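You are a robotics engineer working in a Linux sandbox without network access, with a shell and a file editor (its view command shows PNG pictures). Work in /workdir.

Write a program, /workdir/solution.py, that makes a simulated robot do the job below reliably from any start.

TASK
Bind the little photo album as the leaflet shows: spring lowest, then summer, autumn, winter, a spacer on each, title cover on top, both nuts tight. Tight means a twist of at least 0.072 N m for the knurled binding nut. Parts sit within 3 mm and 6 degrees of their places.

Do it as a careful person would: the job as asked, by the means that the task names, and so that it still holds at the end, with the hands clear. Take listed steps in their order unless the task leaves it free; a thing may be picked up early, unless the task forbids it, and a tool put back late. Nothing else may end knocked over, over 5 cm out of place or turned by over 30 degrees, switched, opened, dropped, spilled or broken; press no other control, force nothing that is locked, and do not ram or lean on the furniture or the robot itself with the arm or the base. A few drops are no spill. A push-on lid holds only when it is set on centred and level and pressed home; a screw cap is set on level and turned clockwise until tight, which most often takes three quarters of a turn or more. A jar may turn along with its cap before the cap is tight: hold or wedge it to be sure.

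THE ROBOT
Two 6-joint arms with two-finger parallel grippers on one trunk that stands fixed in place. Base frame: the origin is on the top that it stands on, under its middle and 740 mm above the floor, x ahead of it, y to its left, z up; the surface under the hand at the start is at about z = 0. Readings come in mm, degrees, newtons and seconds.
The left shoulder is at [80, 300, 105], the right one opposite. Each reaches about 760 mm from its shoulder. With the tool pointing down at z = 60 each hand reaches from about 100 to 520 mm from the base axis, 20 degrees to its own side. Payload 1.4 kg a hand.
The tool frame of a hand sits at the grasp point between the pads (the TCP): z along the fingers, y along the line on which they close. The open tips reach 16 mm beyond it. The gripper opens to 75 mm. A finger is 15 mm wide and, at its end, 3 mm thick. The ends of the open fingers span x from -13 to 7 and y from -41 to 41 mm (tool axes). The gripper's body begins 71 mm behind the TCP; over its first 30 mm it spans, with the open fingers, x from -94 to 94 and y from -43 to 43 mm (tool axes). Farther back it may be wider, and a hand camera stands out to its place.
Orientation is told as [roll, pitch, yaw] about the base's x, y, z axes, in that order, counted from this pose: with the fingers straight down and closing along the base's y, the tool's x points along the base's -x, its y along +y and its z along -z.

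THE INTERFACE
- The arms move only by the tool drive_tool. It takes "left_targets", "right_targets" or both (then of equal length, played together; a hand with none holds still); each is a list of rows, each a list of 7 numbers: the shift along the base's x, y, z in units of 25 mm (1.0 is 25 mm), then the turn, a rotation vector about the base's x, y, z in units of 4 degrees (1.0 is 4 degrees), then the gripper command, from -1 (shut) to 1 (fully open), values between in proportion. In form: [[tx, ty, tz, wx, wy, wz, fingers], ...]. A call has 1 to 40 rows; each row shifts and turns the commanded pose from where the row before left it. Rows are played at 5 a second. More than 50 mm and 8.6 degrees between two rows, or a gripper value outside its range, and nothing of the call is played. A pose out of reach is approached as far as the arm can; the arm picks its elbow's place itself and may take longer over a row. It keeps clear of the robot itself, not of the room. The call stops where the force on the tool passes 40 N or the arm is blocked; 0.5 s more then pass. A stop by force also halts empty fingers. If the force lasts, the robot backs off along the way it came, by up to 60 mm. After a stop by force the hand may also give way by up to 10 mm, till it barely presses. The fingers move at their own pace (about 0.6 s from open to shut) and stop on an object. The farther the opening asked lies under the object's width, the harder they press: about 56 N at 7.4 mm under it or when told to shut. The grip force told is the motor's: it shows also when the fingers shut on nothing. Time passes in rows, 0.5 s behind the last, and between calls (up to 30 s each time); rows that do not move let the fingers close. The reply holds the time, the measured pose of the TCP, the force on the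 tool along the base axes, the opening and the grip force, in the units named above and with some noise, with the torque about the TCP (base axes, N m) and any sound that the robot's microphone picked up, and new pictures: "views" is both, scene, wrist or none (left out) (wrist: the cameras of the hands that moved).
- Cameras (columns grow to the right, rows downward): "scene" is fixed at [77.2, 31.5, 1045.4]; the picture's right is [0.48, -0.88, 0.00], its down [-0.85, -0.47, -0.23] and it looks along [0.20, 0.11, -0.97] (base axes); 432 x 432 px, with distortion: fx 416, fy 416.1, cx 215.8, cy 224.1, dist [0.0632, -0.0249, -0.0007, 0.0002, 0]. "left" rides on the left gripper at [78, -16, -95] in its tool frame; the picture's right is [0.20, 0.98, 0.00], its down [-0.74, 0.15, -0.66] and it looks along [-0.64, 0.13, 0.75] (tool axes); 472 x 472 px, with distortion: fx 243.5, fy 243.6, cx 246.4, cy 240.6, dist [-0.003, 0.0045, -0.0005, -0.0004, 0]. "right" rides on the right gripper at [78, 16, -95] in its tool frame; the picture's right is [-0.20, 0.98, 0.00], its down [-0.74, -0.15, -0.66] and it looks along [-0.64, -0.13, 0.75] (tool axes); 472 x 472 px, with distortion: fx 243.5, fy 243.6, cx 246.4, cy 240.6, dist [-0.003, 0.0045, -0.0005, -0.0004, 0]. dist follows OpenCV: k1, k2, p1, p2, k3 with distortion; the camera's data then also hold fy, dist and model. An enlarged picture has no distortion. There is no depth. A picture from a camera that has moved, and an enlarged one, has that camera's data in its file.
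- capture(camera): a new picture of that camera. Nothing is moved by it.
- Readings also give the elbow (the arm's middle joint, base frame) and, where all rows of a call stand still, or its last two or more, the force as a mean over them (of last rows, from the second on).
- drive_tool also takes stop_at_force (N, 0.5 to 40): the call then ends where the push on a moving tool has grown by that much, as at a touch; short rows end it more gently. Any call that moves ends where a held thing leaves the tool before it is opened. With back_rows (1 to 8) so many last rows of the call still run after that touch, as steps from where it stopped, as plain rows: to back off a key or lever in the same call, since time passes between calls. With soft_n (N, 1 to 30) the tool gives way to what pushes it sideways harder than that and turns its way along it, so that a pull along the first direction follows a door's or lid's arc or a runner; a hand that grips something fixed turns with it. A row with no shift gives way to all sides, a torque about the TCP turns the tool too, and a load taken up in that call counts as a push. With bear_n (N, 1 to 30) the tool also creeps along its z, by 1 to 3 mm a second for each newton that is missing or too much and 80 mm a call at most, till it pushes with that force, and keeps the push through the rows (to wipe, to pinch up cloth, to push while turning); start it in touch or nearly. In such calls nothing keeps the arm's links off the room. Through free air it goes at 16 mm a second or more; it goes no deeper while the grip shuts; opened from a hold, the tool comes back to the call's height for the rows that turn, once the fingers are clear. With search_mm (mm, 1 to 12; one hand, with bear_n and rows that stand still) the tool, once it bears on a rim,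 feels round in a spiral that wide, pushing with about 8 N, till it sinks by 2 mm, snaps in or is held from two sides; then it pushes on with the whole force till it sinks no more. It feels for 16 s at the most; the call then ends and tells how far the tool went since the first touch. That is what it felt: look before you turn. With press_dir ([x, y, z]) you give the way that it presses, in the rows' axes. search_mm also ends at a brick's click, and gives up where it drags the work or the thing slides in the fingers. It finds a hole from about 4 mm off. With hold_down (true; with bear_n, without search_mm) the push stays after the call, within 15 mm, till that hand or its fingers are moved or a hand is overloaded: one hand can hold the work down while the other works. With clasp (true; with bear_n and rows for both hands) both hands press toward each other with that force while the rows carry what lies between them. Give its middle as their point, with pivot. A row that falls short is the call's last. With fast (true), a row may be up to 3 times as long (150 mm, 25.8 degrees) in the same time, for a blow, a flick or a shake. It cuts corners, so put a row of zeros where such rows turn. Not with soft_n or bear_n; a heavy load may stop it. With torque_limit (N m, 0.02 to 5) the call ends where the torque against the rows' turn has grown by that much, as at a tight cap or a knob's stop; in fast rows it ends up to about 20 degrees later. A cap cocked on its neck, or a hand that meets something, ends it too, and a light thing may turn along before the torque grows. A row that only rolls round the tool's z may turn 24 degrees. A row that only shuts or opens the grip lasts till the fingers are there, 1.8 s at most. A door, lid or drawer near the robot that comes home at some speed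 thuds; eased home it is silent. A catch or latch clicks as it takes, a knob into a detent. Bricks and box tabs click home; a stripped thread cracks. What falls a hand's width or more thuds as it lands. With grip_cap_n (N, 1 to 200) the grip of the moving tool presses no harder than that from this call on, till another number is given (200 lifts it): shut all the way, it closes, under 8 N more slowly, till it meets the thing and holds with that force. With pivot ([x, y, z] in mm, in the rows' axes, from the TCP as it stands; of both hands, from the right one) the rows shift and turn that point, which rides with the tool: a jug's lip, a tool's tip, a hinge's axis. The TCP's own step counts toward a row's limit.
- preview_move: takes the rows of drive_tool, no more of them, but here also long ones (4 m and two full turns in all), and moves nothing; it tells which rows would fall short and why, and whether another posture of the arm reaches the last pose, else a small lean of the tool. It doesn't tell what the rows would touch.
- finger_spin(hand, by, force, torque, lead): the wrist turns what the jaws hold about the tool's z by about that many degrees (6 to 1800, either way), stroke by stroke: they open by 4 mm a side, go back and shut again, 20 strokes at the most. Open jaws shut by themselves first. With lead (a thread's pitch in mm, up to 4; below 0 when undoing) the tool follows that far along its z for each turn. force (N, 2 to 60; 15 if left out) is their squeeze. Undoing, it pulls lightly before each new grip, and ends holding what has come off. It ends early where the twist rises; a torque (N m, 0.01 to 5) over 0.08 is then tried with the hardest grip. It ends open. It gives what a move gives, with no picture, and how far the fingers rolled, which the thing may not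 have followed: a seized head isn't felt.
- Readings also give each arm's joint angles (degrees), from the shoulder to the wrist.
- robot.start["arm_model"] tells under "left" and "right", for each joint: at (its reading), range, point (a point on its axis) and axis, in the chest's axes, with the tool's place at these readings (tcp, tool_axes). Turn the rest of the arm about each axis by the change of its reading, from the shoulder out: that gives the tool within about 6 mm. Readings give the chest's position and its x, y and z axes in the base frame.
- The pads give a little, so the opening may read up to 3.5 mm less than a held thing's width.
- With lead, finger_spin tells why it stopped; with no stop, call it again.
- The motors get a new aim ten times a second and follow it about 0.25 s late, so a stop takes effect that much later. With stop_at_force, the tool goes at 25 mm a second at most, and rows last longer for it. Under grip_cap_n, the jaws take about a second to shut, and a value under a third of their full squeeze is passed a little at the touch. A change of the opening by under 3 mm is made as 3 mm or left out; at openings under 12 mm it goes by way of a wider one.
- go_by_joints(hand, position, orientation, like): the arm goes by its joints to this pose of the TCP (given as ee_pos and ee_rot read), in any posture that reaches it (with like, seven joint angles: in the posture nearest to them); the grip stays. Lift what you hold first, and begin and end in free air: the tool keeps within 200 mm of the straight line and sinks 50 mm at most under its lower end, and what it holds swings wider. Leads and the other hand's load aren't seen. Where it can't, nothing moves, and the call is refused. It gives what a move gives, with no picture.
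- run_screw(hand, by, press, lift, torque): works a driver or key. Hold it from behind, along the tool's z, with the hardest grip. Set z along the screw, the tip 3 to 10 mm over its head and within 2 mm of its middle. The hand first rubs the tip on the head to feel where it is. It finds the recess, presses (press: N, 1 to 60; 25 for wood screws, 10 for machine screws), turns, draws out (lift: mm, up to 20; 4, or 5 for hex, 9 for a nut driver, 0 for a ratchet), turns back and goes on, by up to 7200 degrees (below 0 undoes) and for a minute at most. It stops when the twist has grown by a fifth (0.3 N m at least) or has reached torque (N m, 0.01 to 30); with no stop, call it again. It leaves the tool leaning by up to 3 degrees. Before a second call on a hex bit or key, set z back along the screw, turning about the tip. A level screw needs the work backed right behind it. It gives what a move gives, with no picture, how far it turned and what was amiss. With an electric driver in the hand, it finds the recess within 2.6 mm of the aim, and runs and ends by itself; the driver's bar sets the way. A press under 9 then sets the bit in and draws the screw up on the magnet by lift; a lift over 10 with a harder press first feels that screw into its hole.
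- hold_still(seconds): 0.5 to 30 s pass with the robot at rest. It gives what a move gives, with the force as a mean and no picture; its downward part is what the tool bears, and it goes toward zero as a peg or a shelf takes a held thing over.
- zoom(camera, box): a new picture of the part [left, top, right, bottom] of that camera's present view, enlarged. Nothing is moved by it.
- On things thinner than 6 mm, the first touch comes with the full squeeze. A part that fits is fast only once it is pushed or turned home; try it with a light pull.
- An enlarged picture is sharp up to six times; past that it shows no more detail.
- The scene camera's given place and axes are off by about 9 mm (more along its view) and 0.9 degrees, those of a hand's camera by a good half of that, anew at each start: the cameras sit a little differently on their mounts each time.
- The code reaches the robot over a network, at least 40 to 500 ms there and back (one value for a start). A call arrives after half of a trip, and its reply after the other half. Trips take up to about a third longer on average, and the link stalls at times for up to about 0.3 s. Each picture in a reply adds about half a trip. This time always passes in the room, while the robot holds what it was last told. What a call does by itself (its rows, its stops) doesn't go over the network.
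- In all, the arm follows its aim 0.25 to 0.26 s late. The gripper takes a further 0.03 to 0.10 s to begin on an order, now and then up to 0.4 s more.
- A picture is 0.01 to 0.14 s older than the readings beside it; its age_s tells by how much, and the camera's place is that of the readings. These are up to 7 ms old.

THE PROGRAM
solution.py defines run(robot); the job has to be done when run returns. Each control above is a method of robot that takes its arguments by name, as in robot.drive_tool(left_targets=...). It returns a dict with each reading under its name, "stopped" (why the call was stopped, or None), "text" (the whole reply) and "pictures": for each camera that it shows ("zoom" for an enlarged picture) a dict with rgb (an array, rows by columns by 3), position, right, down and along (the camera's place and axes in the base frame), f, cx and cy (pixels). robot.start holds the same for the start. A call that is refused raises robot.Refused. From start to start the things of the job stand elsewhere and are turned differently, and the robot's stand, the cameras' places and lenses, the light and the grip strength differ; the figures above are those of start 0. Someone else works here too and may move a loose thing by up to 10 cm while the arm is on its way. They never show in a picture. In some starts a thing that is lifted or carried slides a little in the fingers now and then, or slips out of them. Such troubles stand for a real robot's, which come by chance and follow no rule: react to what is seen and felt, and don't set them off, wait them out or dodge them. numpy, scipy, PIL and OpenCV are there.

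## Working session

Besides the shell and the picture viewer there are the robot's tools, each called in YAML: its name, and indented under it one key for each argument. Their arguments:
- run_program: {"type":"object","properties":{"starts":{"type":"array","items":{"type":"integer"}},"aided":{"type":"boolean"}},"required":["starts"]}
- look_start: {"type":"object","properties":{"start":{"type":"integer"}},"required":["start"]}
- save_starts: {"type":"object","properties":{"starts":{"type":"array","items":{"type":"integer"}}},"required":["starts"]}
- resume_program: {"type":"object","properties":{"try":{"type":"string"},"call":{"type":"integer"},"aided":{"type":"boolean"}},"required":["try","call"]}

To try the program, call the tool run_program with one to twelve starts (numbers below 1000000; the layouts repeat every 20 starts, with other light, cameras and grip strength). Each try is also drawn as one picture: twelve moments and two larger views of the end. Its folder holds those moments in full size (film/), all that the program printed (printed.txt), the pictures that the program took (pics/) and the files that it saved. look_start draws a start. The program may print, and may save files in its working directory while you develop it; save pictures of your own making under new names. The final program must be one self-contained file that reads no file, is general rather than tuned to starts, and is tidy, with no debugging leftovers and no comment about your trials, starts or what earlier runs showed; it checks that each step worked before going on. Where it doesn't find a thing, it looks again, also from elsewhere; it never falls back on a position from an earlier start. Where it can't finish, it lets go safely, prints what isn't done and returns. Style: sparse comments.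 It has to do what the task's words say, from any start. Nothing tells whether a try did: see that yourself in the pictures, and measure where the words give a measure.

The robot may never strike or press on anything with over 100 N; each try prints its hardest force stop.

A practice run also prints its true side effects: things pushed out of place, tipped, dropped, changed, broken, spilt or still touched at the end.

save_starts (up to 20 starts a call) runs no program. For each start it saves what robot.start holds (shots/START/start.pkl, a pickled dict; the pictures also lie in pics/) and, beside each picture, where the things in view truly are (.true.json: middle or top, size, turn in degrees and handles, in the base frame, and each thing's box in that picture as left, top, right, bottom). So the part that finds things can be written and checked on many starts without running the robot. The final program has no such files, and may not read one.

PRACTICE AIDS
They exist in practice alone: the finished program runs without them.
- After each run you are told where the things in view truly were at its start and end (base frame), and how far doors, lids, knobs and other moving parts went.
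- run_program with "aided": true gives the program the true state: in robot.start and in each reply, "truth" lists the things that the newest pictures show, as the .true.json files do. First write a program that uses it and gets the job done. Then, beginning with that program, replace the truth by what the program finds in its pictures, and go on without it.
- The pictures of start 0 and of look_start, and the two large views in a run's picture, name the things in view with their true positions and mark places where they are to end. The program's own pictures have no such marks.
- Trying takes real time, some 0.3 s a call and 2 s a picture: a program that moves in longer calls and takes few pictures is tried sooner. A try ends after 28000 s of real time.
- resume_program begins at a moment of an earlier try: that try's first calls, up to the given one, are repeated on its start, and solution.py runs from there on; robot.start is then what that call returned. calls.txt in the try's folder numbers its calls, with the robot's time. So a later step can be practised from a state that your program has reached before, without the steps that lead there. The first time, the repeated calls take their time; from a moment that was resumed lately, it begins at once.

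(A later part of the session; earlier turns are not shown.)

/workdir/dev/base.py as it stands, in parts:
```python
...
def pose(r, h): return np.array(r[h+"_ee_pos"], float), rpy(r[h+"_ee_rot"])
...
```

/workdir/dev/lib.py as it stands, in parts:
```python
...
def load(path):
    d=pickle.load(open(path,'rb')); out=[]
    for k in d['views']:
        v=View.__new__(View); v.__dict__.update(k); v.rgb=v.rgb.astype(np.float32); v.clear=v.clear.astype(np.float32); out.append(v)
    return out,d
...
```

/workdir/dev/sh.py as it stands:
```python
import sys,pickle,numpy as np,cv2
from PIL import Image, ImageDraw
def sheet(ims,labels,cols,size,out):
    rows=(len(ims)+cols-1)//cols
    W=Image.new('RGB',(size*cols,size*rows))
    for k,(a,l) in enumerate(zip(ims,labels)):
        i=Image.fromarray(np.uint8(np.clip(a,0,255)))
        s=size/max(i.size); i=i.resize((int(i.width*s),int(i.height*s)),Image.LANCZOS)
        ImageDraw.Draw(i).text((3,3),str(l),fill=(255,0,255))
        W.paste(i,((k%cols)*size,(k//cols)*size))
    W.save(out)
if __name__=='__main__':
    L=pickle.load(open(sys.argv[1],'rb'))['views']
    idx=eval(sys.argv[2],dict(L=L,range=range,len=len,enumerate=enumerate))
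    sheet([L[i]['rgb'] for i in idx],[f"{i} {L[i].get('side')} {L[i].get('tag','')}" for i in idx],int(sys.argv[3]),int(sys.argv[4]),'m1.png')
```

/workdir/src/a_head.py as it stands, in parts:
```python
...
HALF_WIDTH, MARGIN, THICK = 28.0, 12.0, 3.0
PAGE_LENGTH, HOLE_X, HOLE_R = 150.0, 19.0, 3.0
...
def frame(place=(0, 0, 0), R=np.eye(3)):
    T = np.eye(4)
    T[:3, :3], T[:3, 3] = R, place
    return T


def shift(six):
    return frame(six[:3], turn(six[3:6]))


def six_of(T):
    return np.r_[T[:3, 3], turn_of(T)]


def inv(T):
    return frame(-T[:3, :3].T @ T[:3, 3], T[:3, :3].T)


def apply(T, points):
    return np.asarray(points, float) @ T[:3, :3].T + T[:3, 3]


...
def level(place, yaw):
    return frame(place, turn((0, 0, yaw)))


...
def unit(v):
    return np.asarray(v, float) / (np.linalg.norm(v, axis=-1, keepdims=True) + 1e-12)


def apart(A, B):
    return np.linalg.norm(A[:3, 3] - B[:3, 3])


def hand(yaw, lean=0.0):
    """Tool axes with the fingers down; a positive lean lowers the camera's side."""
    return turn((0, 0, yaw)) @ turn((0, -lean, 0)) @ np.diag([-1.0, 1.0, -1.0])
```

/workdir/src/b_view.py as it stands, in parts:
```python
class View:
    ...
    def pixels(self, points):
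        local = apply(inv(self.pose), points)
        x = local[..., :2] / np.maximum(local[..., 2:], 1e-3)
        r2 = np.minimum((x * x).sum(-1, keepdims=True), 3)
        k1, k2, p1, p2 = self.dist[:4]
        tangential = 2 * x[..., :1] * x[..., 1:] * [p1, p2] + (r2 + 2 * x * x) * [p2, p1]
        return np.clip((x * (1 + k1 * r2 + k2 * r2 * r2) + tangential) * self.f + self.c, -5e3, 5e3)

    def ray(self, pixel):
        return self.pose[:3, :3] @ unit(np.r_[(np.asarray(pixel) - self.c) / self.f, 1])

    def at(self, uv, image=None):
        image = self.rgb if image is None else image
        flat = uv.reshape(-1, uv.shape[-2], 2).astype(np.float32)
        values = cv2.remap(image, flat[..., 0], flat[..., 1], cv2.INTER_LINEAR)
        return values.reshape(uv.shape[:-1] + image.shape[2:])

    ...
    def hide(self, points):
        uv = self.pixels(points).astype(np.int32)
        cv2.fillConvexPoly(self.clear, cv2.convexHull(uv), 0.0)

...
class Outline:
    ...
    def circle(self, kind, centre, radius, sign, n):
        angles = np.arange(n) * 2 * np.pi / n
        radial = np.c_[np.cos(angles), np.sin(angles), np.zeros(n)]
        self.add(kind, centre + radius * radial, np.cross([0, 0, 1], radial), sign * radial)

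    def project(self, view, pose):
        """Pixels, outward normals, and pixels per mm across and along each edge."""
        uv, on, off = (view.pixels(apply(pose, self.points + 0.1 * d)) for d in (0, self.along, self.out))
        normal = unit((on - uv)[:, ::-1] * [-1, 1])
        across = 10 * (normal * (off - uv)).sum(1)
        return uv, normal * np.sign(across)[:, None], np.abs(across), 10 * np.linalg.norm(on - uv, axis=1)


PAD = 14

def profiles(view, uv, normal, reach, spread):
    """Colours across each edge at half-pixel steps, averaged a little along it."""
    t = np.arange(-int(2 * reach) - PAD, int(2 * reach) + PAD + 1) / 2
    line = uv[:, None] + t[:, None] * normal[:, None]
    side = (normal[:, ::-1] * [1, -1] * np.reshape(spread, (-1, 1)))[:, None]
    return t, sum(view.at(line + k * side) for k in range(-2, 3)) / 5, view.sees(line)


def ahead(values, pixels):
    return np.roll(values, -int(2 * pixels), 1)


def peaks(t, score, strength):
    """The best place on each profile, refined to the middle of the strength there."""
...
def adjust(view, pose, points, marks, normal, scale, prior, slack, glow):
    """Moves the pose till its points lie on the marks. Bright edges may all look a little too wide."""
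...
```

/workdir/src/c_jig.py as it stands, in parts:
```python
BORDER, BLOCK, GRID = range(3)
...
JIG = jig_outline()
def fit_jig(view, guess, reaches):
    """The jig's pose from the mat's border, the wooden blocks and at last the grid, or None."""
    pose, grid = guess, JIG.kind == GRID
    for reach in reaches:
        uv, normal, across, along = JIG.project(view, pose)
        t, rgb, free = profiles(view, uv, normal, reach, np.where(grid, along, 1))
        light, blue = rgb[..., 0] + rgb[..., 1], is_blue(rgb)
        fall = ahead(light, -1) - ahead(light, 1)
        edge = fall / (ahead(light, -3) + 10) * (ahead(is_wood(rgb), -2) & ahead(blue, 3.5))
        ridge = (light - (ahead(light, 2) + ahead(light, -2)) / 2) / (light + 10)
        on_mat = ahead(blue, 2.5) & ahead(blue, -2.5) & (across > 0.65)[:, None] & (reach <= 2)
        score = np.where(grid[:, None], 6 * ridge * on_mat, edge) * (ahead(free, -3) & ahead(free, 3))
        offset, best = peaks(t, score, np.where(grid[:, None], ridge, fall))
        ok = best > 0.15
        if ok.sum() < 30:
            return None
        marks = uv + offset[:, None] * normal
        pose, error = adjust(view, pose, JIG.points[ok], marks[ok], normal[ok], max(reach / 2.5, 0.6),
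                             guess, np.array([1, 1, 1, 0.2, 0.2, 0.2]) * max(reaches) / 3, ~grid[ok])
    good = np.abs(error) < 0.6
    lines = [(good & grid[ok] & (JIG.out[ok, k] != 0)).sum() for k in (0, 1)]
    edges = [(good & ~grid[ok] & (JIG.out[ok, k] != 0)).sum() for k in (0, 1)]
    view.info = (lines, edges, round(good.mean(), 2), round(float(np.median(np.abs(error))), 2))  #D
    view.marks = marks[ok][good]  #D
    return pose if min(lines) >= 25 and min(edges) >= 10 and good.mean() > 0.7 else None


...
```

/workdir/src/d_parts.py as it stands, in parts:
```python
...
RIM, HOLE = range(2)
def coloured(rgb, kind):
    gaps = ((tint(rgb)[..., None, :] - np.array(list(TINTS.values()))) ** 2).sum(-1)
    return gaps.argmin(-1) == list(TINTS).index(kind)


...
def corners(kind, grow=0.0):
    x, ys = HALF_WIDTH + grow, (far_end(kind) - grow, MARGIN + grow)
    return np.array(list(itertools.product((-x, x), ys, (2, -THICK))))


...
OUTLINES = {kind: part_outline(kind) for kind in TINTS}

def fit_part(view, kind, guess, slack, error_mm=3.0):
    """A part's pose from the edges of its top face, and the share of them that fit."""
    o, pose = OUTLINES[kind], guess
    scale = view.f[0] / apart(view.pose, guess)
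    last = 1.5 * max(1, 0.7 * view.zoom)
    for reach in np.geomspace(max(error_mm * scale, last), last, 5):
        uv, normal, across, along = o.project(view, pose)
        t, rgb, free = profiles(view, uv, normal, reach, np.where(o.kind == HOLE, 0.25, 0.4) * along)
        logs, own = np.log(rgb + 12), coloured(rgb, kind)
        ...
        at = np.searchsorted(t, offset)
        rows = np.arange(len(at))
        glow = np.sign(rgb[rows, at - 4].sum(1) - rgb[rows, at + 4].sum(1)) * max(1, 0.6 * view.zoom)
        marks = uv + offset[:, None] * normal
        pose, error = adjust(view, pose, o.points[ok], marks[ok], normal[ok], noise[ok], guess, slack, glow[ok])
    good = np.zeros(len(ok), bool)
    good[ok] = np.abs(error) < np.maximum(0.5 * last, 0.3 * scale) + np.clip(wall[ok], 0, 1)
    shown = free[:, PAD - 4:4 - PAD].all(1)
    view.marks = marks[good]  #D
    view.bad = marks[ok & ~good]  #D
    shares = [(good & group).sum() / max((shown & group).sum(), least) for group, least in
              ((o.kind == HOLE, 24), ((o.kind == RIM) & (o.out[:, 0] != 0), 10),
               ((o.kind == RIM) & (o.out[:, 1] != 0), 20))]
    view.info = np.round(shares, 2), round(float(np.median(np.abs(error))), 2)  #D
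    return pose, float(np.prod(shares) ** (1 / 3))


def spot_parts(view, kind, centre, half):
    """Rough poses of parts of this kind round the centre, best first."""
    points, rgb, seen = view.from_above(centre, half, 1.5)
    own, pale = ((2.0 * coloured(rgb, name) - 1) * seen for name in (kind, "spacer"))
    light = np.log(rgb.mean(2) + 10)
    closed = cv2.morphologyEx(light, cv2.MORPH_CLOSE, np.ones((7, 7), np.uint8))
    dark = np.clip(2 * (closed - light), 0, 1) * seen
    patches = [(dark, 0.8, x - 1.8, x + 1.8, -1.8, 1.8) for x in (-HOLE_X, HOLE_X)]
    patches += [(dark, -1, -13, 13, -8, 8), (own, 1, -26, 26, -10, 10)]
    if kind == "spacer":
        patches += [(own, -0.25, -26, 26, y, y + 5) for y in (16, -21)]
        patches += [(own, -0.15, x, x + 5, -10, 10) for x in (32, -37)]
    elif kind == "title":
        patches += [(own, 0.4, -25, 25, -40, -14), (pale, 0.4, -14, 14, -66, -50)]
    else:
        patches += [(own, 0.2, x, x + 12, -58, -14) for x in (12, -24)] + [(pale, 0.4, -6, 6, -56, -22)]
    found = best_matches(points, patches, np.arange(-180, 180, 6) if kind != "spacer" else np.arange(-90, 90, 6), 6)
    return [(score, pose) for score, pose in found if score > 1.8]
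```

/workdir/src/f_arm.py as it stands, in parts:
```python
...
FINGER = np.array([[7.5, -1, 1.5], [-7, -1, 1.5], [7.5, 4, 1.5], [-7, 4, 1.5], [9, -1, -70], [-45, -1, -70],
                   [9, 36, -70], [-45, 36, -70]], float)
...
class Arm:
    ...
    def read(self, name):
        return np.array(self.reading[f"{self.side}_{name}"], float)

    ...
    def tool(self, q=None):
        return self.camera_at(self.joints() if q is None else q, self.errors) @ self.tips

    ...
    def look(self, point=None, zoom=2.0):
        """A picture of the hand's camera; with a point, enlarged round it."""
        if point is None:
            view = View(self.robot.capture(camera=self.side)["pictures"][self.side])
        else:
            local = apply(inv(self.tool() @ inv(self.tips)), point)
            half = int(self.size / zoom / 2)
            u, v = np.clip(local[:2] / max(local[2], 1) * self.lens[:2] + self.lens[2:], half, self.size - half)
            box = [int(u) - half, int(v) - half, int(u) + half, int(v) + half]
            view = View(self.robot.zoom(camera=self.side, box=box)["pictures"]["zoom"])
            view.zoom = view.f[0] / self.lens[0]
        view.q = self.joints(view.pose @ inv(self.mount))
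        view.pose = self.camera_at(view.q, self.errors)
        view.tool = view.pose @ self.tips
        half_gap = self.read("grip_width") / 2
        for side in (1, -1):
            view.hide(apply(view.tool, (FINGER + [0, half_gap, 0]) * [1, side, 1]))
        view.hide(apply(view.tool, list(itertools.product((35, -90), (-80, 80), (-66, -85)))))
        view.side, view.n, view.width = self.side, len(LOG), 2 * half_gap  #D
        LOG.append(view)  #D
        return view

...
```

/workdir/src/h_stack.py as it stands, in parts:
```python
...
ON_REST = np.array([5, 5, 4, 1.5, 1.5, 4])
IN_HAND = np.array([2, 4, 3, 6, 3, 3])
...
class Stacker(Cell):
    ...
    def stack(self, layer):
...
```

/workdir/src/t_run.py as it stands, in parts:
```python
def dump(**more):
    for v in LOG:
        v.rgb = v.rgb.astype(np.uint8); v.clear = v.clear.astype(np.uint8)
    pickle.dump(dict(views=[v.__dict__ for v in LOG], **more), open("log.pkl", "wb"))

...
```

run_program:
  starts: [0]

```text
start 0: the program crashed; ended at 165 s after 78 calls; force stops 0; side effects: book spring is still touched; picture: runs/009_start0/film.png
truly, at the start (base frame, mm): green album page middle [319.0, -167.0, 20.0], turned -92.0 degrees; spacer strip middle [417.0, 200.0, 19.0], turned -90.0 degrees; yellow album page middle [459.0, 411.0, 20.0], turned -83.0 degrees; spacer strip middle [417.0, 142.0, 19.0], turned -90.0 degrees; orange album page middle [406.0, -171.0, 20.0], turned -92.0 degrees; spacer strip middle [417.0, 84.0, 19.0], turned -90.0 degrees; blue album page middle [373.0, 401.0, 20.0], turned -83.0 degrees; spacer strip middle [417.0, 26.0, 19.0], turned -90.0 degrees; title cover middle [287.0, 391.0, 19.0], turned -83.0 degrees; knurled binding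 nut middle [232.0, -114.0, 15.0], turned 55.0 degrees; knurled binding nut middle [218.0, -219.0, 15.0], turned 35.0 degrees; blue craft board middle [319.0, -167.0, 9.0], turned -92.0 degrees; blue craft board middle [373.0, 401.0, 9.0], turned -83.0 degrees; blue craft board middle [342.0, 113.0, 9.0], turned -90.0 degrees; back cover middle [302.0, 113.0, 26.0], turned -90.0 degrees; leaflet middle [606.0, 106.0, 133.0], turned -90.0 degrees
truly, at the end (base frame, mm): green album page middle [301.0, 115.0, 48.0], turned -90.0 degrees; spacer strip middle [417.0, 200.0, 19.0], turned -90.0 degrees; yellow album page middle [459.0, 411.0, 20.0], turned -83.0 degrees; spacer strip middle [417.0, 142.0, 19.0], turned -90.0 degrees; orange album page middle [406.0, -171.0, 20.0], turned -92.0 degrees; spacer strip middle [417.0, 84.0, 19.0], turned -90.0 degrees; blue album page middle [373.0, 401.0, 20.0], turned -83.0 degrees; spacer strip middle [417.0, 26.0, 19.0], turned -90.0 degrees; title cover middle [287.0, 391.0, 19.0], turned -83.0 degrees; knurled binding nut middle [232.0, -114.0, 15.0], turned 55.0 degrees; knurled binding nut middle [218.0, -219.0, 15.0], turned 35.0 degrees; back cover middle [302.0, 113.0, 26.0], turned -90.0 degrees; blue craft board middle [342.0, 113.0, 9.0], turned -90.0 degrees; blue craft board middle [373.0, 401.0, 9.0], turned -83.0 degrees; blue craft board middle [319.0, -167.0, 9.0], turned -92.0 degrees; leaflet middle [606.0, 106.0, 133.0], turned -90.0 degrees
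19 -0.34]
      settle [-0.36 -0.49  3.4 ] [ 0.21  0.11 -0.4 ]
      settle [-0.11 -0.59  0.74] [-0.11  0.05 -0.07]
      settle [ 0.1  -0.39  0.64] [-0.11  0.05 -0.07]
   refit 30 (array([0.62, 1.04, 0.73]), 0.3) [ 0.83 -0.18  0.23 -0.56  1.85 -0.09]
   grip error [-0.71 -0.2   0.38  0.46 -1.81  0.02]
      settle [-0.52 -0.11  0.39] [ 0.32 -1.84  0.05]
      settle [0.49 0.61 0.06] [-0.01 -1.16  0.16]
      settle [0.03 0.34 0.96] [-0.01 -0.06  0.18]
      settle [-0.27  0.15  0.96] [-0.01 -0.06  0.18]
      settle [ 0.42 -0.17  0.87] [-0.01 -0.06  0.18]
   refit 31 (array([0.59, 1.1 , 0.69]), 0.2) [1.06 1.39 0.04 0.33 0.31 0.32]
   grip error [ 0.01 -1.11  0.88 -0.34 -0.38 -0.04]
   width 55.8 14.8
   in hand 32 (array([0.34, 1.9 , 1.04]), 0.11) [ 1.47 -2.77 -0.68  0.08 -2.14 -0.94]
   in hand 33 (array([0.8 , 1.5 , 0.88]), 0.37) [-0.28 -1.6  -0.5   0.4  -1.07  0.02]
   jig 33 ([np.int64(149), np.int64(133)], [np.int64(67), np.int64(13)], np.float64(0.91), 0.09) [ 0.21  0.01 -0.3  -0.05 -0.01  0.06]
   offset [-2.37  0.27 62.94  0.43 -1.07 -0.16] [0.3 0.  1.3]
      settle [-1.14 -0.73 15.6 ] [ 0.38 -1.08 -0.19]
      settle [-0.86 -0.55  2.12] [ 0.31 -0.25  0.04]
      settle [-0.73  0.71  0.71] [-0.08 -0.15  0.18]
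      settle [-0.55  0.32 -0.49] [ 0.02 -0.06  0.14]
   in hand 34 (array([0.47, 2.  , 0.88]), 0.16) [-0.11  0.36 -0.17 -1.06  0.71  0.42]
   jig 34 ([np.int64(128), np.int64(121)], [np.int64(61), np.int64(9)], np.float64(0.89), 0.1) None
   jig 34 ([np.int64(128), np.int64(121)], [np.int64(61), np.int64(9)], np.float64(0.89), 0.1) None































Traceback (most recent call last):
  File "solution.py", line 950, in run
    b.stack(layer)
    ~~~~~~~^^^^^^^
  File "solution.py", line 930, in stack
    return self.thread(arm, kind, self.pick(arm, kind, part, grip), layer)
           ~~~~~~~~~~~^^^^^^^^^^^^^^^^^^^^^^^^^^^^^^^^^^^^^^^^^^^^^^^^^^^^
  File "solution.py", line 896, in thread
    held, jig, offset = self.observe(arm, kind, held, jig)
                        ~~~~~~~~~~~~^^^^^^^^^^^^^^^^^^^^^^
  File "solution.py", line 882, in observe
    jig = self.track_jig(view, jig)
  File "solution.py", line 876, in track_jig
    raise Failed("the jig is out of sight")
<run_path>.Failed: the jig is out of sight
```

```bash
cd /workdir; grep -v "sight\|jig match\|settle" runs/009_start0/printed.txt | head -30 | cut -c1-200; cat > dev/mk.py <<'E'
from lib import *
V,d=load(sys.argv[1]); idx=eval(sys.argv[2]); size=int(sys.argv[4]); ims=[]
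box=eval(sys.argv[5]) if len(sys.argv)>5 else (0,0,472,472)
for i in idx:
    v=V[i]; im=255*(v.rgb/255)**.8; im=im*(0.75+0.25*v.clear[...,None]); s=size/(box[2]-box[0])
    im=cv2.resize(im[box[1]:box[3],box[0]:box[2]],None,fx=s,fy=s,interpolation=cv2.INTER_CUBIC)
    for name,c in (('marks',(0,255,0)),('pmarks',(0,255,255)),('bad',(255,0,0))):
        for m in getattr(v,name,[]): cv2.circle(im,tuple(int(a) for a in (m+.5-box[:2])*s),1,c,-1)
    ims.append(im)
sheet(ims,idx,int(sys.argv[3]),size,'m1.png')
E
sed -i 's/view.marks = marks\[good\]/view.pmarks = marks[good]/' src/d_parts.py
python3 dev/mk.py runs/009_start0/log.pkl "[29,30,31,32,33,34]" 3 530
```

```text
tips left [ 7.02 -4.27 -6.1 ] [-0.11  0.65  0.12 -0.7 ] [ 72.73 181.25 374.61 235.75]
tips right [-5.51 -3.19  2.53] [ 0.06  0.33 -0.05 -0.31] [ 97.07 255.75 362.92 211.  ]
   found spacer 26 [114.89 -34.63  19.51   0.32  -0.38  -0.13] 3.01 (array([1., 1., 1.]), 0.07)
   found spacer 26 [115.15  23.4   19.35  -0.05  -0.25  -0.05] 2.96 (array([1., 1., 1.]), 0.1)
   found spacer 26 [113.6  -92.13  20.46   0.16   0.05  -0.09] 2.95 (array([1., 1., 1.]), 0.08)
   found spacer 26 [ 113.51 -149.84   20.43   -0.31   -0.09   -0.12] 2.73 (array([1., 1., 1.]), 0.11)
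   found autumn 27 [ 105.69 -284.23   17.15   -0.44   -0.57   -2.59] 3.14 (array([1.  , 0.82, 0.97]), 0.14)
   found spring 27 [  19.   -280.86   17.12   -0.77    0.16   -2.65] 3.3 (array([1., 1., 1.]), 0.09)
plan spring left (-90, 22, 0, np.float64(21.197247289124675))
   refit 28 (array([0.56, 1.  , 1.  ]), 0.09) [-0.91 -0.29  4.19  0.35  0.14  0.12]
   refit 29 (array([0.5 , 1.01, 1.  ]), 0.12) [ 0.16  0.14  0.17 -0.29 -0.23  0.06]
   grip error [-0.6  -0.02  9.59  0.31  0.22 -0.34]
   refit 30 (array([0.62, 1.04, 0.73]), 0.3) [ 0.83 -0.18  0.23 -0.56  1.85 -0.09]
   grip error [-0.71 -0.2   0.38  0.46 -1.81  0.02]
   refit 31 (array([0.59, 1.1 , 0.69]), 0.2) [1.06 1.39 0.04 0.33 0.31 0.32]
   grip error [ 0.01 -1.11  0.88 -0.34 -0.38 -0.04]
   width 55.8 14.8
   in hand 32 (array([0.34, 1.9 , 1.04]), 0.11) [ 1.47 -2.77 -0.68  0.08 -2.14 -0.94]
   in hand 33 (array([0.8 , 1.5 , 0.88]), 0.37) [-0.28 -1.6  -0.5   0.4  -1.07  0.02]
   jig 33 ([np.int64(149), np.int64(133)], [np.int64(67), np.int64(13)], np.float64(0.91), 0.09) [ 0.21  0.01 -0.3  -0.05 -0.01  0.06]
   offset [-2.37  0.27 62.94  0.43 -1.07 -0.16] [0.3 0.  1.3]
   in hand 34 (array([0.47, 2.  , 0.88]), 0.16) [-0.11  0.36 -0.17 -1.06  0.71  0.42]
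   jig 34 ([np.int64(128), np.int64(121)], [np.int64(61), np.int64(9)], np.float64(0.89), 0.1) None
   jig 34 ([np.int64(128), np.int64(121)], [np.int64(61), np.int64(9)], np.float64(0.89), 0.1) None
```

View /workdir/m1.png

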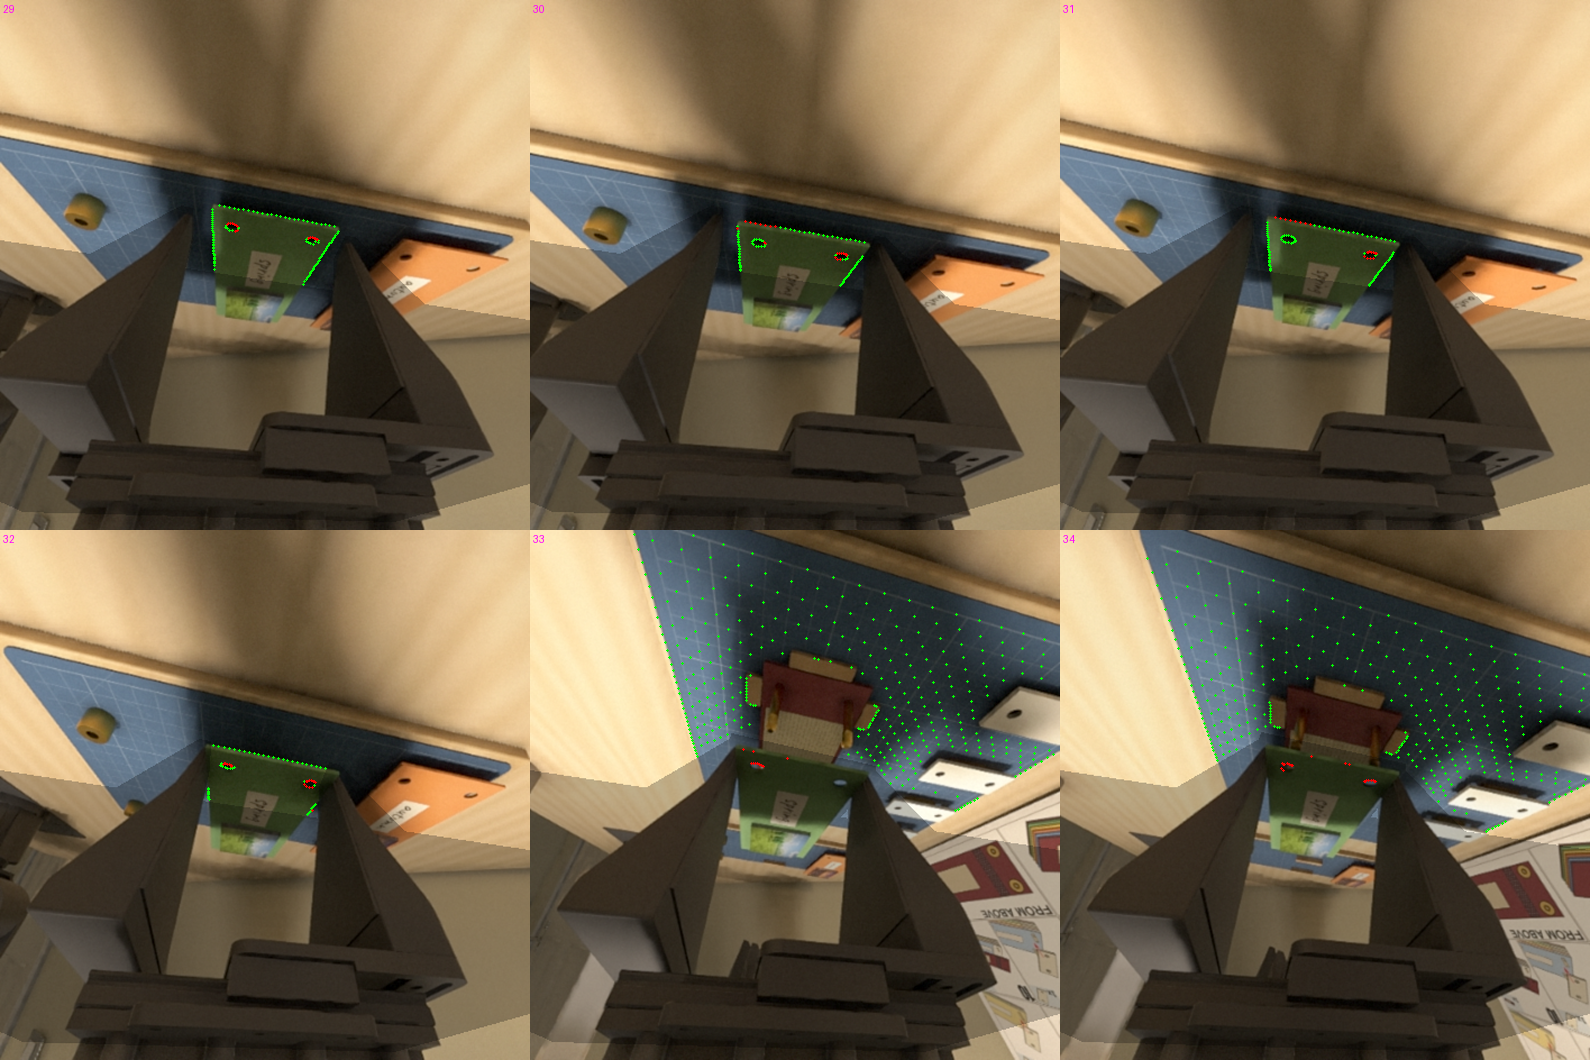

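```bash
cd /workdir; cat > dev/mt.py <<'E'
from lib import *
V,d=load('runs/009_start0/log.pkl')
v=V[33]
import types
v.clear[:]=1; v.clear[270:]=0
j=fit_jig(v,d['jig'],(3,2,1.5)); print(apply(inv(j),v.pose[:3,3]))
for x in (-60,0,60):
    zs=np.arange(11,2,-.5); p=apply(j,np.c_[zs*0+x,zs*0+58,zs]); print(x,[tuple(int(a) for a in c) for c in v.at(v.pixels(p))][::2])
# body silhouette in tool frame
for px in ((250,365),(330,370),(120,400),(200,405)):
    o=apply(inv(v.tool),v.pose[:3,3]); r=inv(v.tool)[:3,:3]@v.ray(px)
    print(px,[o+r*(z-o[2])/r[2] for z in (-70,-87)])
E
python3 dev/mt.py
```

```text
[-12.93 104.59 128.13]
-60 [(0, 0, 0), (0, 0, 0), (0, 0, 0), (0, 0, 0), (0, 0, 0), (0, 0, 0), (0, 0, 0), (0, 0, 0), (0, 0, 0)]
0 [(19, 25, 26), (19, 23, 23), (26, 23, 17), (51, 40, 25), (65, 49, 28), (67, 51, 26), (70, 52, 27), (72, 54, 30), (75, 54, 30)]
60 [(47, 58, 69), (49, 55, 61), (60, 52, 45), (121, 98, 72), (156, 125, 87), (162, 128, 84), (164, 128, 83), (168, 133, 86), (169, 133, 85)]
(250, 365) [array([-12.83,   7.64, -70.  ]), array([ 28.48,  -1.57, -87.  ])]
(330, 370) [array([-11.3,  35.9, -70. ]), array([ 29.26,  12.74, -87.  ])]
(120, 400) [array([-59.74, -40.06, -70.  ]), array([  4.74, -25.71, -87.  ])]
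(200, 405) [array([-59.83,  -5.4 , -70.  ]), array([  4.7 ,  -8.16, -87.  ])]
```

```bash
cd /workdir/src; python3 - <<'E'
s=open('b_view.py').read()
a=s.index('    def project(self, view, pose):'); b=s.index('PAD = 14')
s=s[:a]+'''    def project(self, view, pose, drop=0.0):
        """Points lowered by drop, their pixels, outward normals, and pixels per mm across and along."""
        points = self.points - np.outer(drop, [0, 0, 1])
        uv, on, off = (view.pixels(apply(pose, points + 0.1 * d)) for d in (0, self.along, self.out))
        normal = unit((on - uv)[:, ::-1] * [-1, 1])
        across = 10 * (normal * (off - uv)).sum(1)
        return points, uv, normal * np.sign(across)[:, None], np.abs(across), 10 * np.linalg.norm(on - uv, axis=1)

    def slant(self, view, pose):
        """How far each line of sight runs sideways as it sinks by 1 mm."""
        sight = self.points - apply(inv(pose), view.pose[:3, 3])
        return sight / np.maximum(-sight[:, 2:], 1) * [1, 1, 0]


'''+s[b:]
open('b_view.py','w').write(s)

s=open('c_jig.py').read()
s=s.replace('''    pose, grid = guess, JIG.kind == GRID
    for reach in reaches:
        uv, normal, across, along = JIG.project(view, pose)
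''','''    pose, grid = guess, JIG.kind == GRID
    mat_side = (JIG.kind == BORDER) & ((JIG.slant(view, pose) * JIG.out).sum(1) > 0)
    for reach in reaches:
        points, uv, normal, across, along = JIG.project(view, pose, 1.5 * mat_side)
''').replace('adjust(view, pose, JIG.points[ok],','adjust(view, pose, points[ok],')
s=s.replace('''    lines = [(good & grid[ok] & (JIG.out[ok, k] != 0)).sum() for k in (0, 1)]
    edges = [(good & ~grid[ok] & (JIG.out[ok, k] != 0)).sum() for k in (0, 1)]
    view.info = (lines, edges, round(good.mean(), 2), round(float(np.median(np.abs(error))), 2))  #D
''','''    lines = [int((good & grid[ok] & (JIG.out[ok, k] != 0)).sum()) for k in (0, 1)]
    edges = [int((good & ~grid[ok] & (JIG.out[ok, k] != 0)).sum()) for k in (0, 1)]
    view.info = (lines, edges, round(float(good.mean()), 2), round(float(np.median(np.abs(error))), 2))  #D
''')
s=s.replace('''    return pose if min(lines) >= 25 and min(edges) >= 10 and good.mean() > 0.7 else None''','''    anchored = min(edges) >= 10 or sum(edges) >= 15 and apart(pose, guess) < 4
    return pose if min(lines) >= 25 and anchored and good.mean() > 0.7 else None''')
open('c_jig.py','w').write(s)

s=open('f_arm.py').read()
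s=s.replace("itertools.product((35, -90), (-80, 80), (-66, -85))","itertools.product((34, -90), (-80, 80), (-86, -95))")
open('f_arm.py','w').write(s)

s=open('d_parts.py').read()
a=s.index('def fit_part('); b=s.index('def spot_parts(')
s=s[:a]+'''def trace_part(view, kind, pose, prior, slack, reach_mm):
    """Fits the silhouette. Side faces may be as bright as the top or as dark as the ground."""
    o = OUTLINES[kind]
    scale, near = view.f[0] / apart(view.pose, pose), max(1, round(view.zoom * 1.2) / 2)
    slant = THICK * o.slant(view, pose)
    walled = (slant * o.out).sum(1) < 0
    other_rim = -HOLE_R * o.out + np.where(walled[:, None], -slant, slant)
    open_ = (o.kind == RIM) | (np.linalg.norm(other_rim, axis=1) < HOLE_R - 0.3)
    for reach in np.geomspace(max(reach_mm * scale, 1.5 * near), 1.5 * near, 4):
        found = []
        for crease in (False, True):
            points, uv, normal, across, along = o.project(view, pose, THICK * walled * (not crease))
            wall = across * np.abs((slant * o.out).sum(1))
            t, rgb, free = profiles(view, uv, normal, reach, np.where(o.kind == HOLE, 0.2, 0.4) * along)
            logs, own = np.log(rgb + 12), coloured(rgb, kind)
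            step = ahead(logs, -near) - ahead(logs, near)
            score = np.minimum(np.linalg.norm(step, axis=2), 0.5) * (1 - 0.15 * np.abs(t) / reach)
            score *= ahead(own, -near - 0.5) & ahead(free, -near - 1) & ahead(free, near + 1)
            score *= np.where(ahead(own, near + 0.5), (step[..., 1] > 0) | (kind == "spacer"), not crease)
            offset, best = peaks(t, score, np.linalg.norm(ahead(rgb, -near) - ahead(rgb, near), axis=2))
            valid = (walled & (wall > reach + near) | ~walled & ~open_) if crease else open_
            noise = max(reach / 2.5, 0.4 * near) + 0.4 * walled * np.minimum(wall, 2 * reach) * (wall < 2 * reach)
            rows, at = np.arange(len(uv)), np.searchsorted(t, offset)
            glow = near * np.sign(rgb[rows, at - 4].sum(1) - rgb[rows, at + 4].sum(1))
            found.append((valid & (best > 0.12), points, uv + offset[:, None] * normal, normal, noise, glow))
        ok, points, marks, normal, noise, glow = (np.concatenate(column) for column in zip(*found))
        if ok.sum() < 25:
            return prior, 0.0
        pose, error = adjust(view, pose, points[ok], marks[ok], normal[ok], noise[ok], prior, slack, glow[ok])
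    good = np.zeros(len(ok))
    good[ok] = np.exp(-(error / (1.5 * noise[ok] + 0.1 * scale)) ** 4)
    view.pmarks, view.bad = marks[good > 0.5], marks[ok & (good <= 0.5)]  #D
    good = good.reshape(2, -1).max(0) * open_
    shown = free[:, PAD - 4:4 - PAD].all(1) & open_
    groups = (o.kind == HOLE, (o.kind == RIM) & (o.out[:, 0] != 0), (o.kind == RIM) & (o.out[:, 1] != 0))
    shares = [min(1, good[group].sum() / max((shown & group).sum(), 8)) for group in groups]
    view.info = np.round(shares, 2).tolist(), round(float(np.median(np.abs(error))), 2)  #D
    return pose, float(np.prod(shares) ** (1 / 3))


def fit_part(view, kind, guess, slack, error_mm=3.0):
    """A part's pose near the guess, and the share of its edges that fit there."""
    best = guess, -1.0
    starts = [(0, 0, 0)] + [np.array(d) * error_mm for d in ((0, 0.6, 0), (0, -0.6, 0), (0, 0, 0.6), (0, 0, -0.6),
                                                             (0, 1.2, 0), (0, -1.2, 0))]
    for k, start in enumerate(starts):
        fit = trace_part(view, kind, guess @ frame(start), guess, slack, error_mm if k == 0 else error_mm / 2)
        if fit[1] > best[1]:
            best, kept = fit, dict(view.__dict__)  #D
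            best = fit
        if best[1] > 0.9 or best[1] < 0.25 and k >= 2:
            break
    view.__dict__.update(kept)  #D
    return best


'''+s[b:]
open('d_parts.py','w').write(s)
E
cd ..; cat > dev/tp2.py <<'E'
from lib import *
import time
V,d=load('runs/009_start0/log.pkl'); jig=d['jig']
def remask(v):
    v.clear[:]=1
    for side in (1,-1): v.hide(apply(v.tool,(FINGER+[0,v.width/2,0])*[1,side,1]))
    v.hide(apply(v.tool,list(itertools.product((34,-90),(-80,80),(-86,-95)))))
grip=frame((0,0,-1.5),hand(-90,22))@frame((0,0,4.5))
part=jig@level((18,-281,21),-2.6)
rng=np.random.default_rng(0)
for i in range(28,35):
    v=V[i]; remask(v)
    g=part if i<32 else v.tool@inv(grip)
    out=[]
    for k in range(6):
        t0=time.time(); p,q=fit_part(v,'spring',g@shift(rng.normal(size=6)*[1,2,1.5,1.5,.5,.7]*(k>0)),ON_REST if i<32 else IN_HAND,3); out.append(np.r_[six_of(inv(g)@p),q,time.time()-t0])
    print(i,v.info,np.mean(out,0),np.std(out,0))
    if i>=33:
        v.hide(apply(p,corners('spring',2))); j=fit_jig(v,jig,(3,2,1.5)); print(v.info,six_of(inv(j)@p))
for v in V: v.rgb=v.rgb.astype(np.uint8); v.clear=v.clear.astype(np.uint8)
pickle.dump(dict(views=[v.__dict__ for v in V]),open('/tmp/l.pkl','wb'))
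E
python3 dev/tp2.py; python3 dev/mk.py /tmp/l.pkl "[29,30,31,32,33,34]" 3 530 "(150,130,350,330)"
```

```text
28 ([0.23, 0.98, 0.75], 0.1) [ 0.12 -0.25  0.4  -0.59  0.51  0.06  0.57  0.18] [0.07 0.61 0.09 0.05 0.57 0.   0.06 0.  ]
29 ([0.36, 1.0, 0.72], 0.09) [ 0.25 -0.45  0.47 -0.5   0.01  0.12  0.65  0.18] [0.   1.29 0.06 0.07 0.01 0.   0.01 0.01]
30 ([0.28, 1.0, 0.73], 0.1) [ 0.78 -0.9   0.48 -0.52  0.15  0.15  0.53  0.17] [0.17 1.86 0.23 0.06 1.03 0.01 0.03 0.  ]
31 ([0.25, 1.0, 0.72], 0.1) [ 1.77 -1.54  0.27 -0.45 -0.13  0.27  0.51  0.17] [0.11 1.53 0.07 0.03 0.59 0.   0.08 0.01]
32 ([0.66, 1.0, 0.52], 0.17) [ 0.81 -1.08 -1.43  0.99 -0.58 -0.84  0.67  0.17] [0.1  1.53 0.08 0.11 0.59 0.02 0.05 0.  ]
33 ([0.72, 1.0, 0.25], 0.09) [ 0.52 -2.67 -1.65  0.67 -1.29 -0.77  0.65  0.17] [0.09 1.31 0.05 0.03 0.35 0.01 0.05 0.01]
([151, 135], [67, 42], 0.98, 0.09) [-1.99 -0.05 63.35 -0.23  0.78 -0.23]
34 ([0.66, 1.0, 0.22], 0.15) [ 0.48 -2.89 -1.57  0.75 -1.42 -0.75  0.6   0.16] [0.04 0.88 0.05 0.03 0.16 0.   0.04 0.  ]
([133, 122], [60, 45], 0.98, 0.11) [-1.28  1.02 46.77 -0.47  1.62  0.13]
```

View /workdir/m1.png

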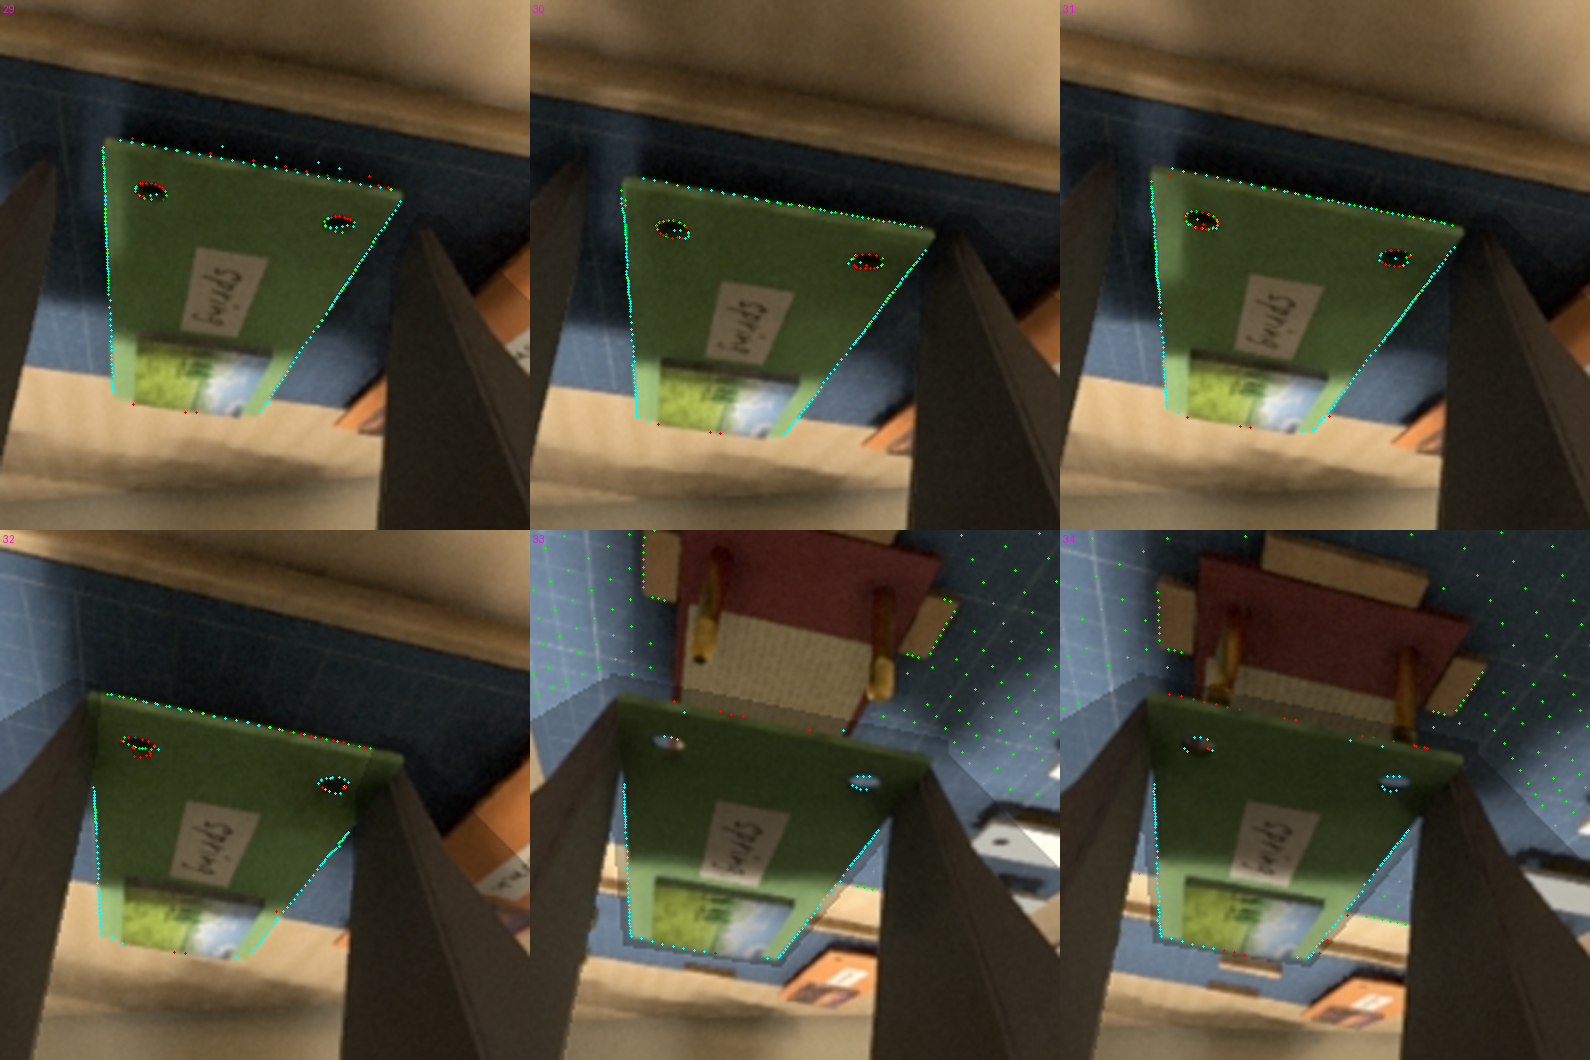

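```bash
cd /workdir; cat > dev/geo.py <<'E'
from lib import *
V,d=load('/tmp/l.pkl'); jig=pickle.load(open('runs/009_start0/log.pkl','rb'))['jig']
part=jig@level((18,-281,21),-2.6); ims=[]
grip=frame((0,0,-1.5),hand(-90,22))@frame((0,0,4.5))
V8,d8=load('runs/008_start0/log.pkl')
z=[v for v in V8 if getattr(v,'tag','')=='finger'][3]; z.clear[:]=1; z.clear[190:]=0
for v,g in ((V[27],jig@level((19,-281,17),-2.6)),(z,part),(V[29],part),(V[33],V[33].tool@inv(grip))):
    if v is z:
        g=spot_parts(v,'spring',part[:3,3],60)[0][1]
    p,q=fit_part(v,'spring',g,ON_REST,3); print(q,v.info,apply(inv(p),v.pose[:3,3]))
    x,y=np.meshgrid(np.arange(-32,32,.1),np.arange(20,-12,-.1))
    im=v.at(v.pixels(apply(p,np.stack([x,y,0*x],-1)))); im=255*(im/im.max())**.6
    im[::20]=im[::20]*.7+(60,0,0); im[:,::20]=im[:,::20]*.7+(60,0,0); im[200]=(0,255,0); im[80]=(0,255,0); im[:,[40,130,510,600]]=(0,255,0); ims.append(im)
cv2.imwrite('m1.png',np.uint8(np.clip(np.vstack([np.hstack(ims[:2]),np.hstack(ims[2:])]),0,255))[...,::-1])
E
python3 dev/geo.py
```

```text
0.9687162704233785 ([0.92, 1.0, 0.99], 0.1) [-163.35 -149.97  215.64]
0.9548847913801508 ([1.0, 1.0, 0.87], 0.43) [-44.05 280.75 177.77]
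0.6636820111318671 ([0.41, 0.99, 0.71], 0.08) [-11.68 104.03  74.22]
0.0 ([151, 135], [67, 42], 0.98, 0.09) [-11.   103.09  64.62]
```

View /workdir/m1.png

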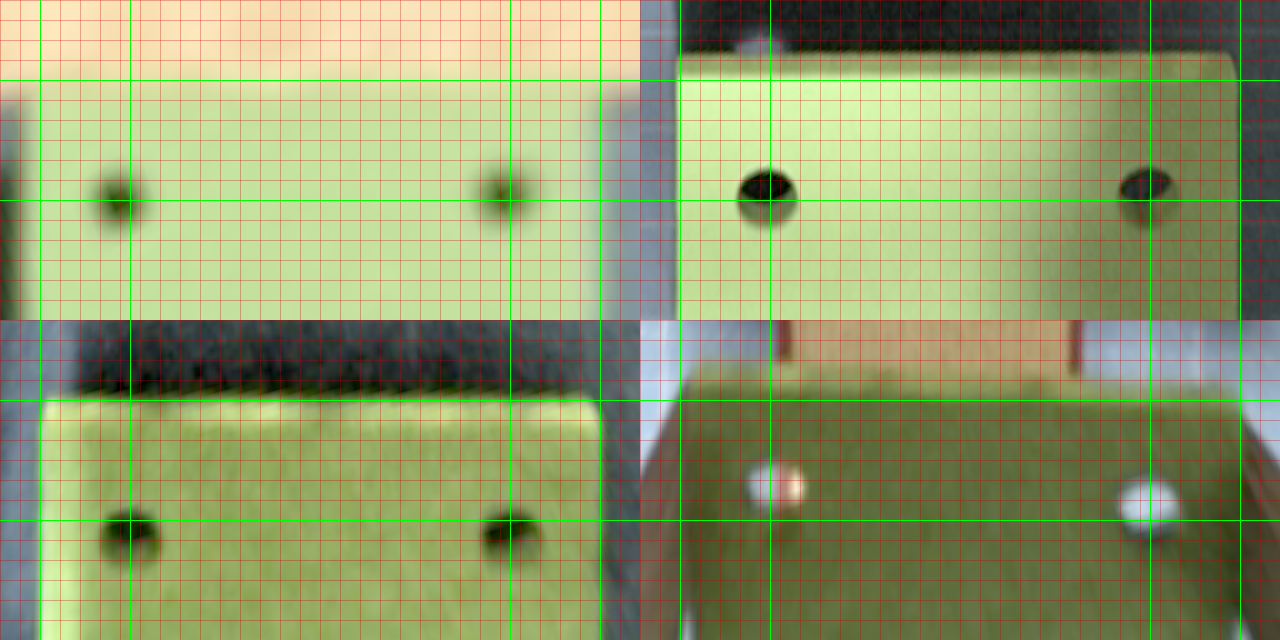

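```bash
cd /workdir; cat > dev/geo2.py <<'E'
from lib import *
jig=pickle.load(open('runs/009_start0/log.pkl','rb'))['jig']
part=jig@level((18,-281,21),-2.6)
V8,d8=load('runs/008_start0/log.pkl')
v=[v for v in V8 if getattr(v,'tag','')=='finger'][3]; v.clear[:]=1; v.clear[190:]=0
g=spot_parts(v,'spring',part[:3,3],60)[0][1]
p,q=fit_part(v,'spring',g,ON_REST,3); c=apply(inv(p),v.pose[:3,3]); print(c, six_of(inv(jig)@p))
for x in (-10,0,-19.3):
    ys=np.arange(17,-5,-.25); a=v.at(v.pixels(apply(p,np.c_[ys*0+x,ys,ys*0])))[:,1]
    g=np.abs(np.diff(a)); ym=(ys[1:]+ys[:-1])/2
    for i in range(2,len(g)-2):
        if g[i]==g[i-2:i+3].max() and g[i]>5: print(x,round(float((g[i-2:i+3]*ym[i-2:i+3]).sum()/g[i-2:i+3].sum()),2),int(a[i-2]),int(a[i+3]))
E
python3 dev/geo2.py; python3 - <<'E'
import json,glob
for t in json.load(open('/workdir/shots/3/pics/000_scene.true.json'))['things'][:3]: print(t)
E
```

```text
[-44.05 280.75 177.77] [  19.08 -283.12   19.59   -0.12   -0.3    -2.42]
-10 14.6 8 96
-10 12.47 112 192
0 14.61 5 84
0 12.58 91 170
-19.3 16.23 19 55
-19.3 14.52 54 100
-19.3 12.59 104 183
-19.3 3.13 180 3
-19.3 -0.24 2 45
-19.3 -2.67 60 143
{'name': 'green album page', 'centre': [342.0, -415.0, 20.0], 'size': [150.0, 56.0, 5.0], 'yaw': -90.0, 'tilt': 0, 'foot_top_z': [17.0, 22.0], 'box': [279, 280, 357, 318]}
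{'name': 'spacer strip', 'centre': [417.0, -83.0, 19.0], 'size': [24.0, 56.0, 3.0], 'yaw': -90.0, 'tilt': 0, 'foot_top_z': [17.0, 20.0], 'box': [231, 234, 256, 243]}
{'name': 'yellow album page', 'centre': [447.0, 130.0, 20.0], 'size': [150.0, 56.0, 5.0], 'yaw': -80.0, 'tilt': 0, 'foot_top_z': [17.0, 22.0], 'box': [196, 207, 233, 222]}
```

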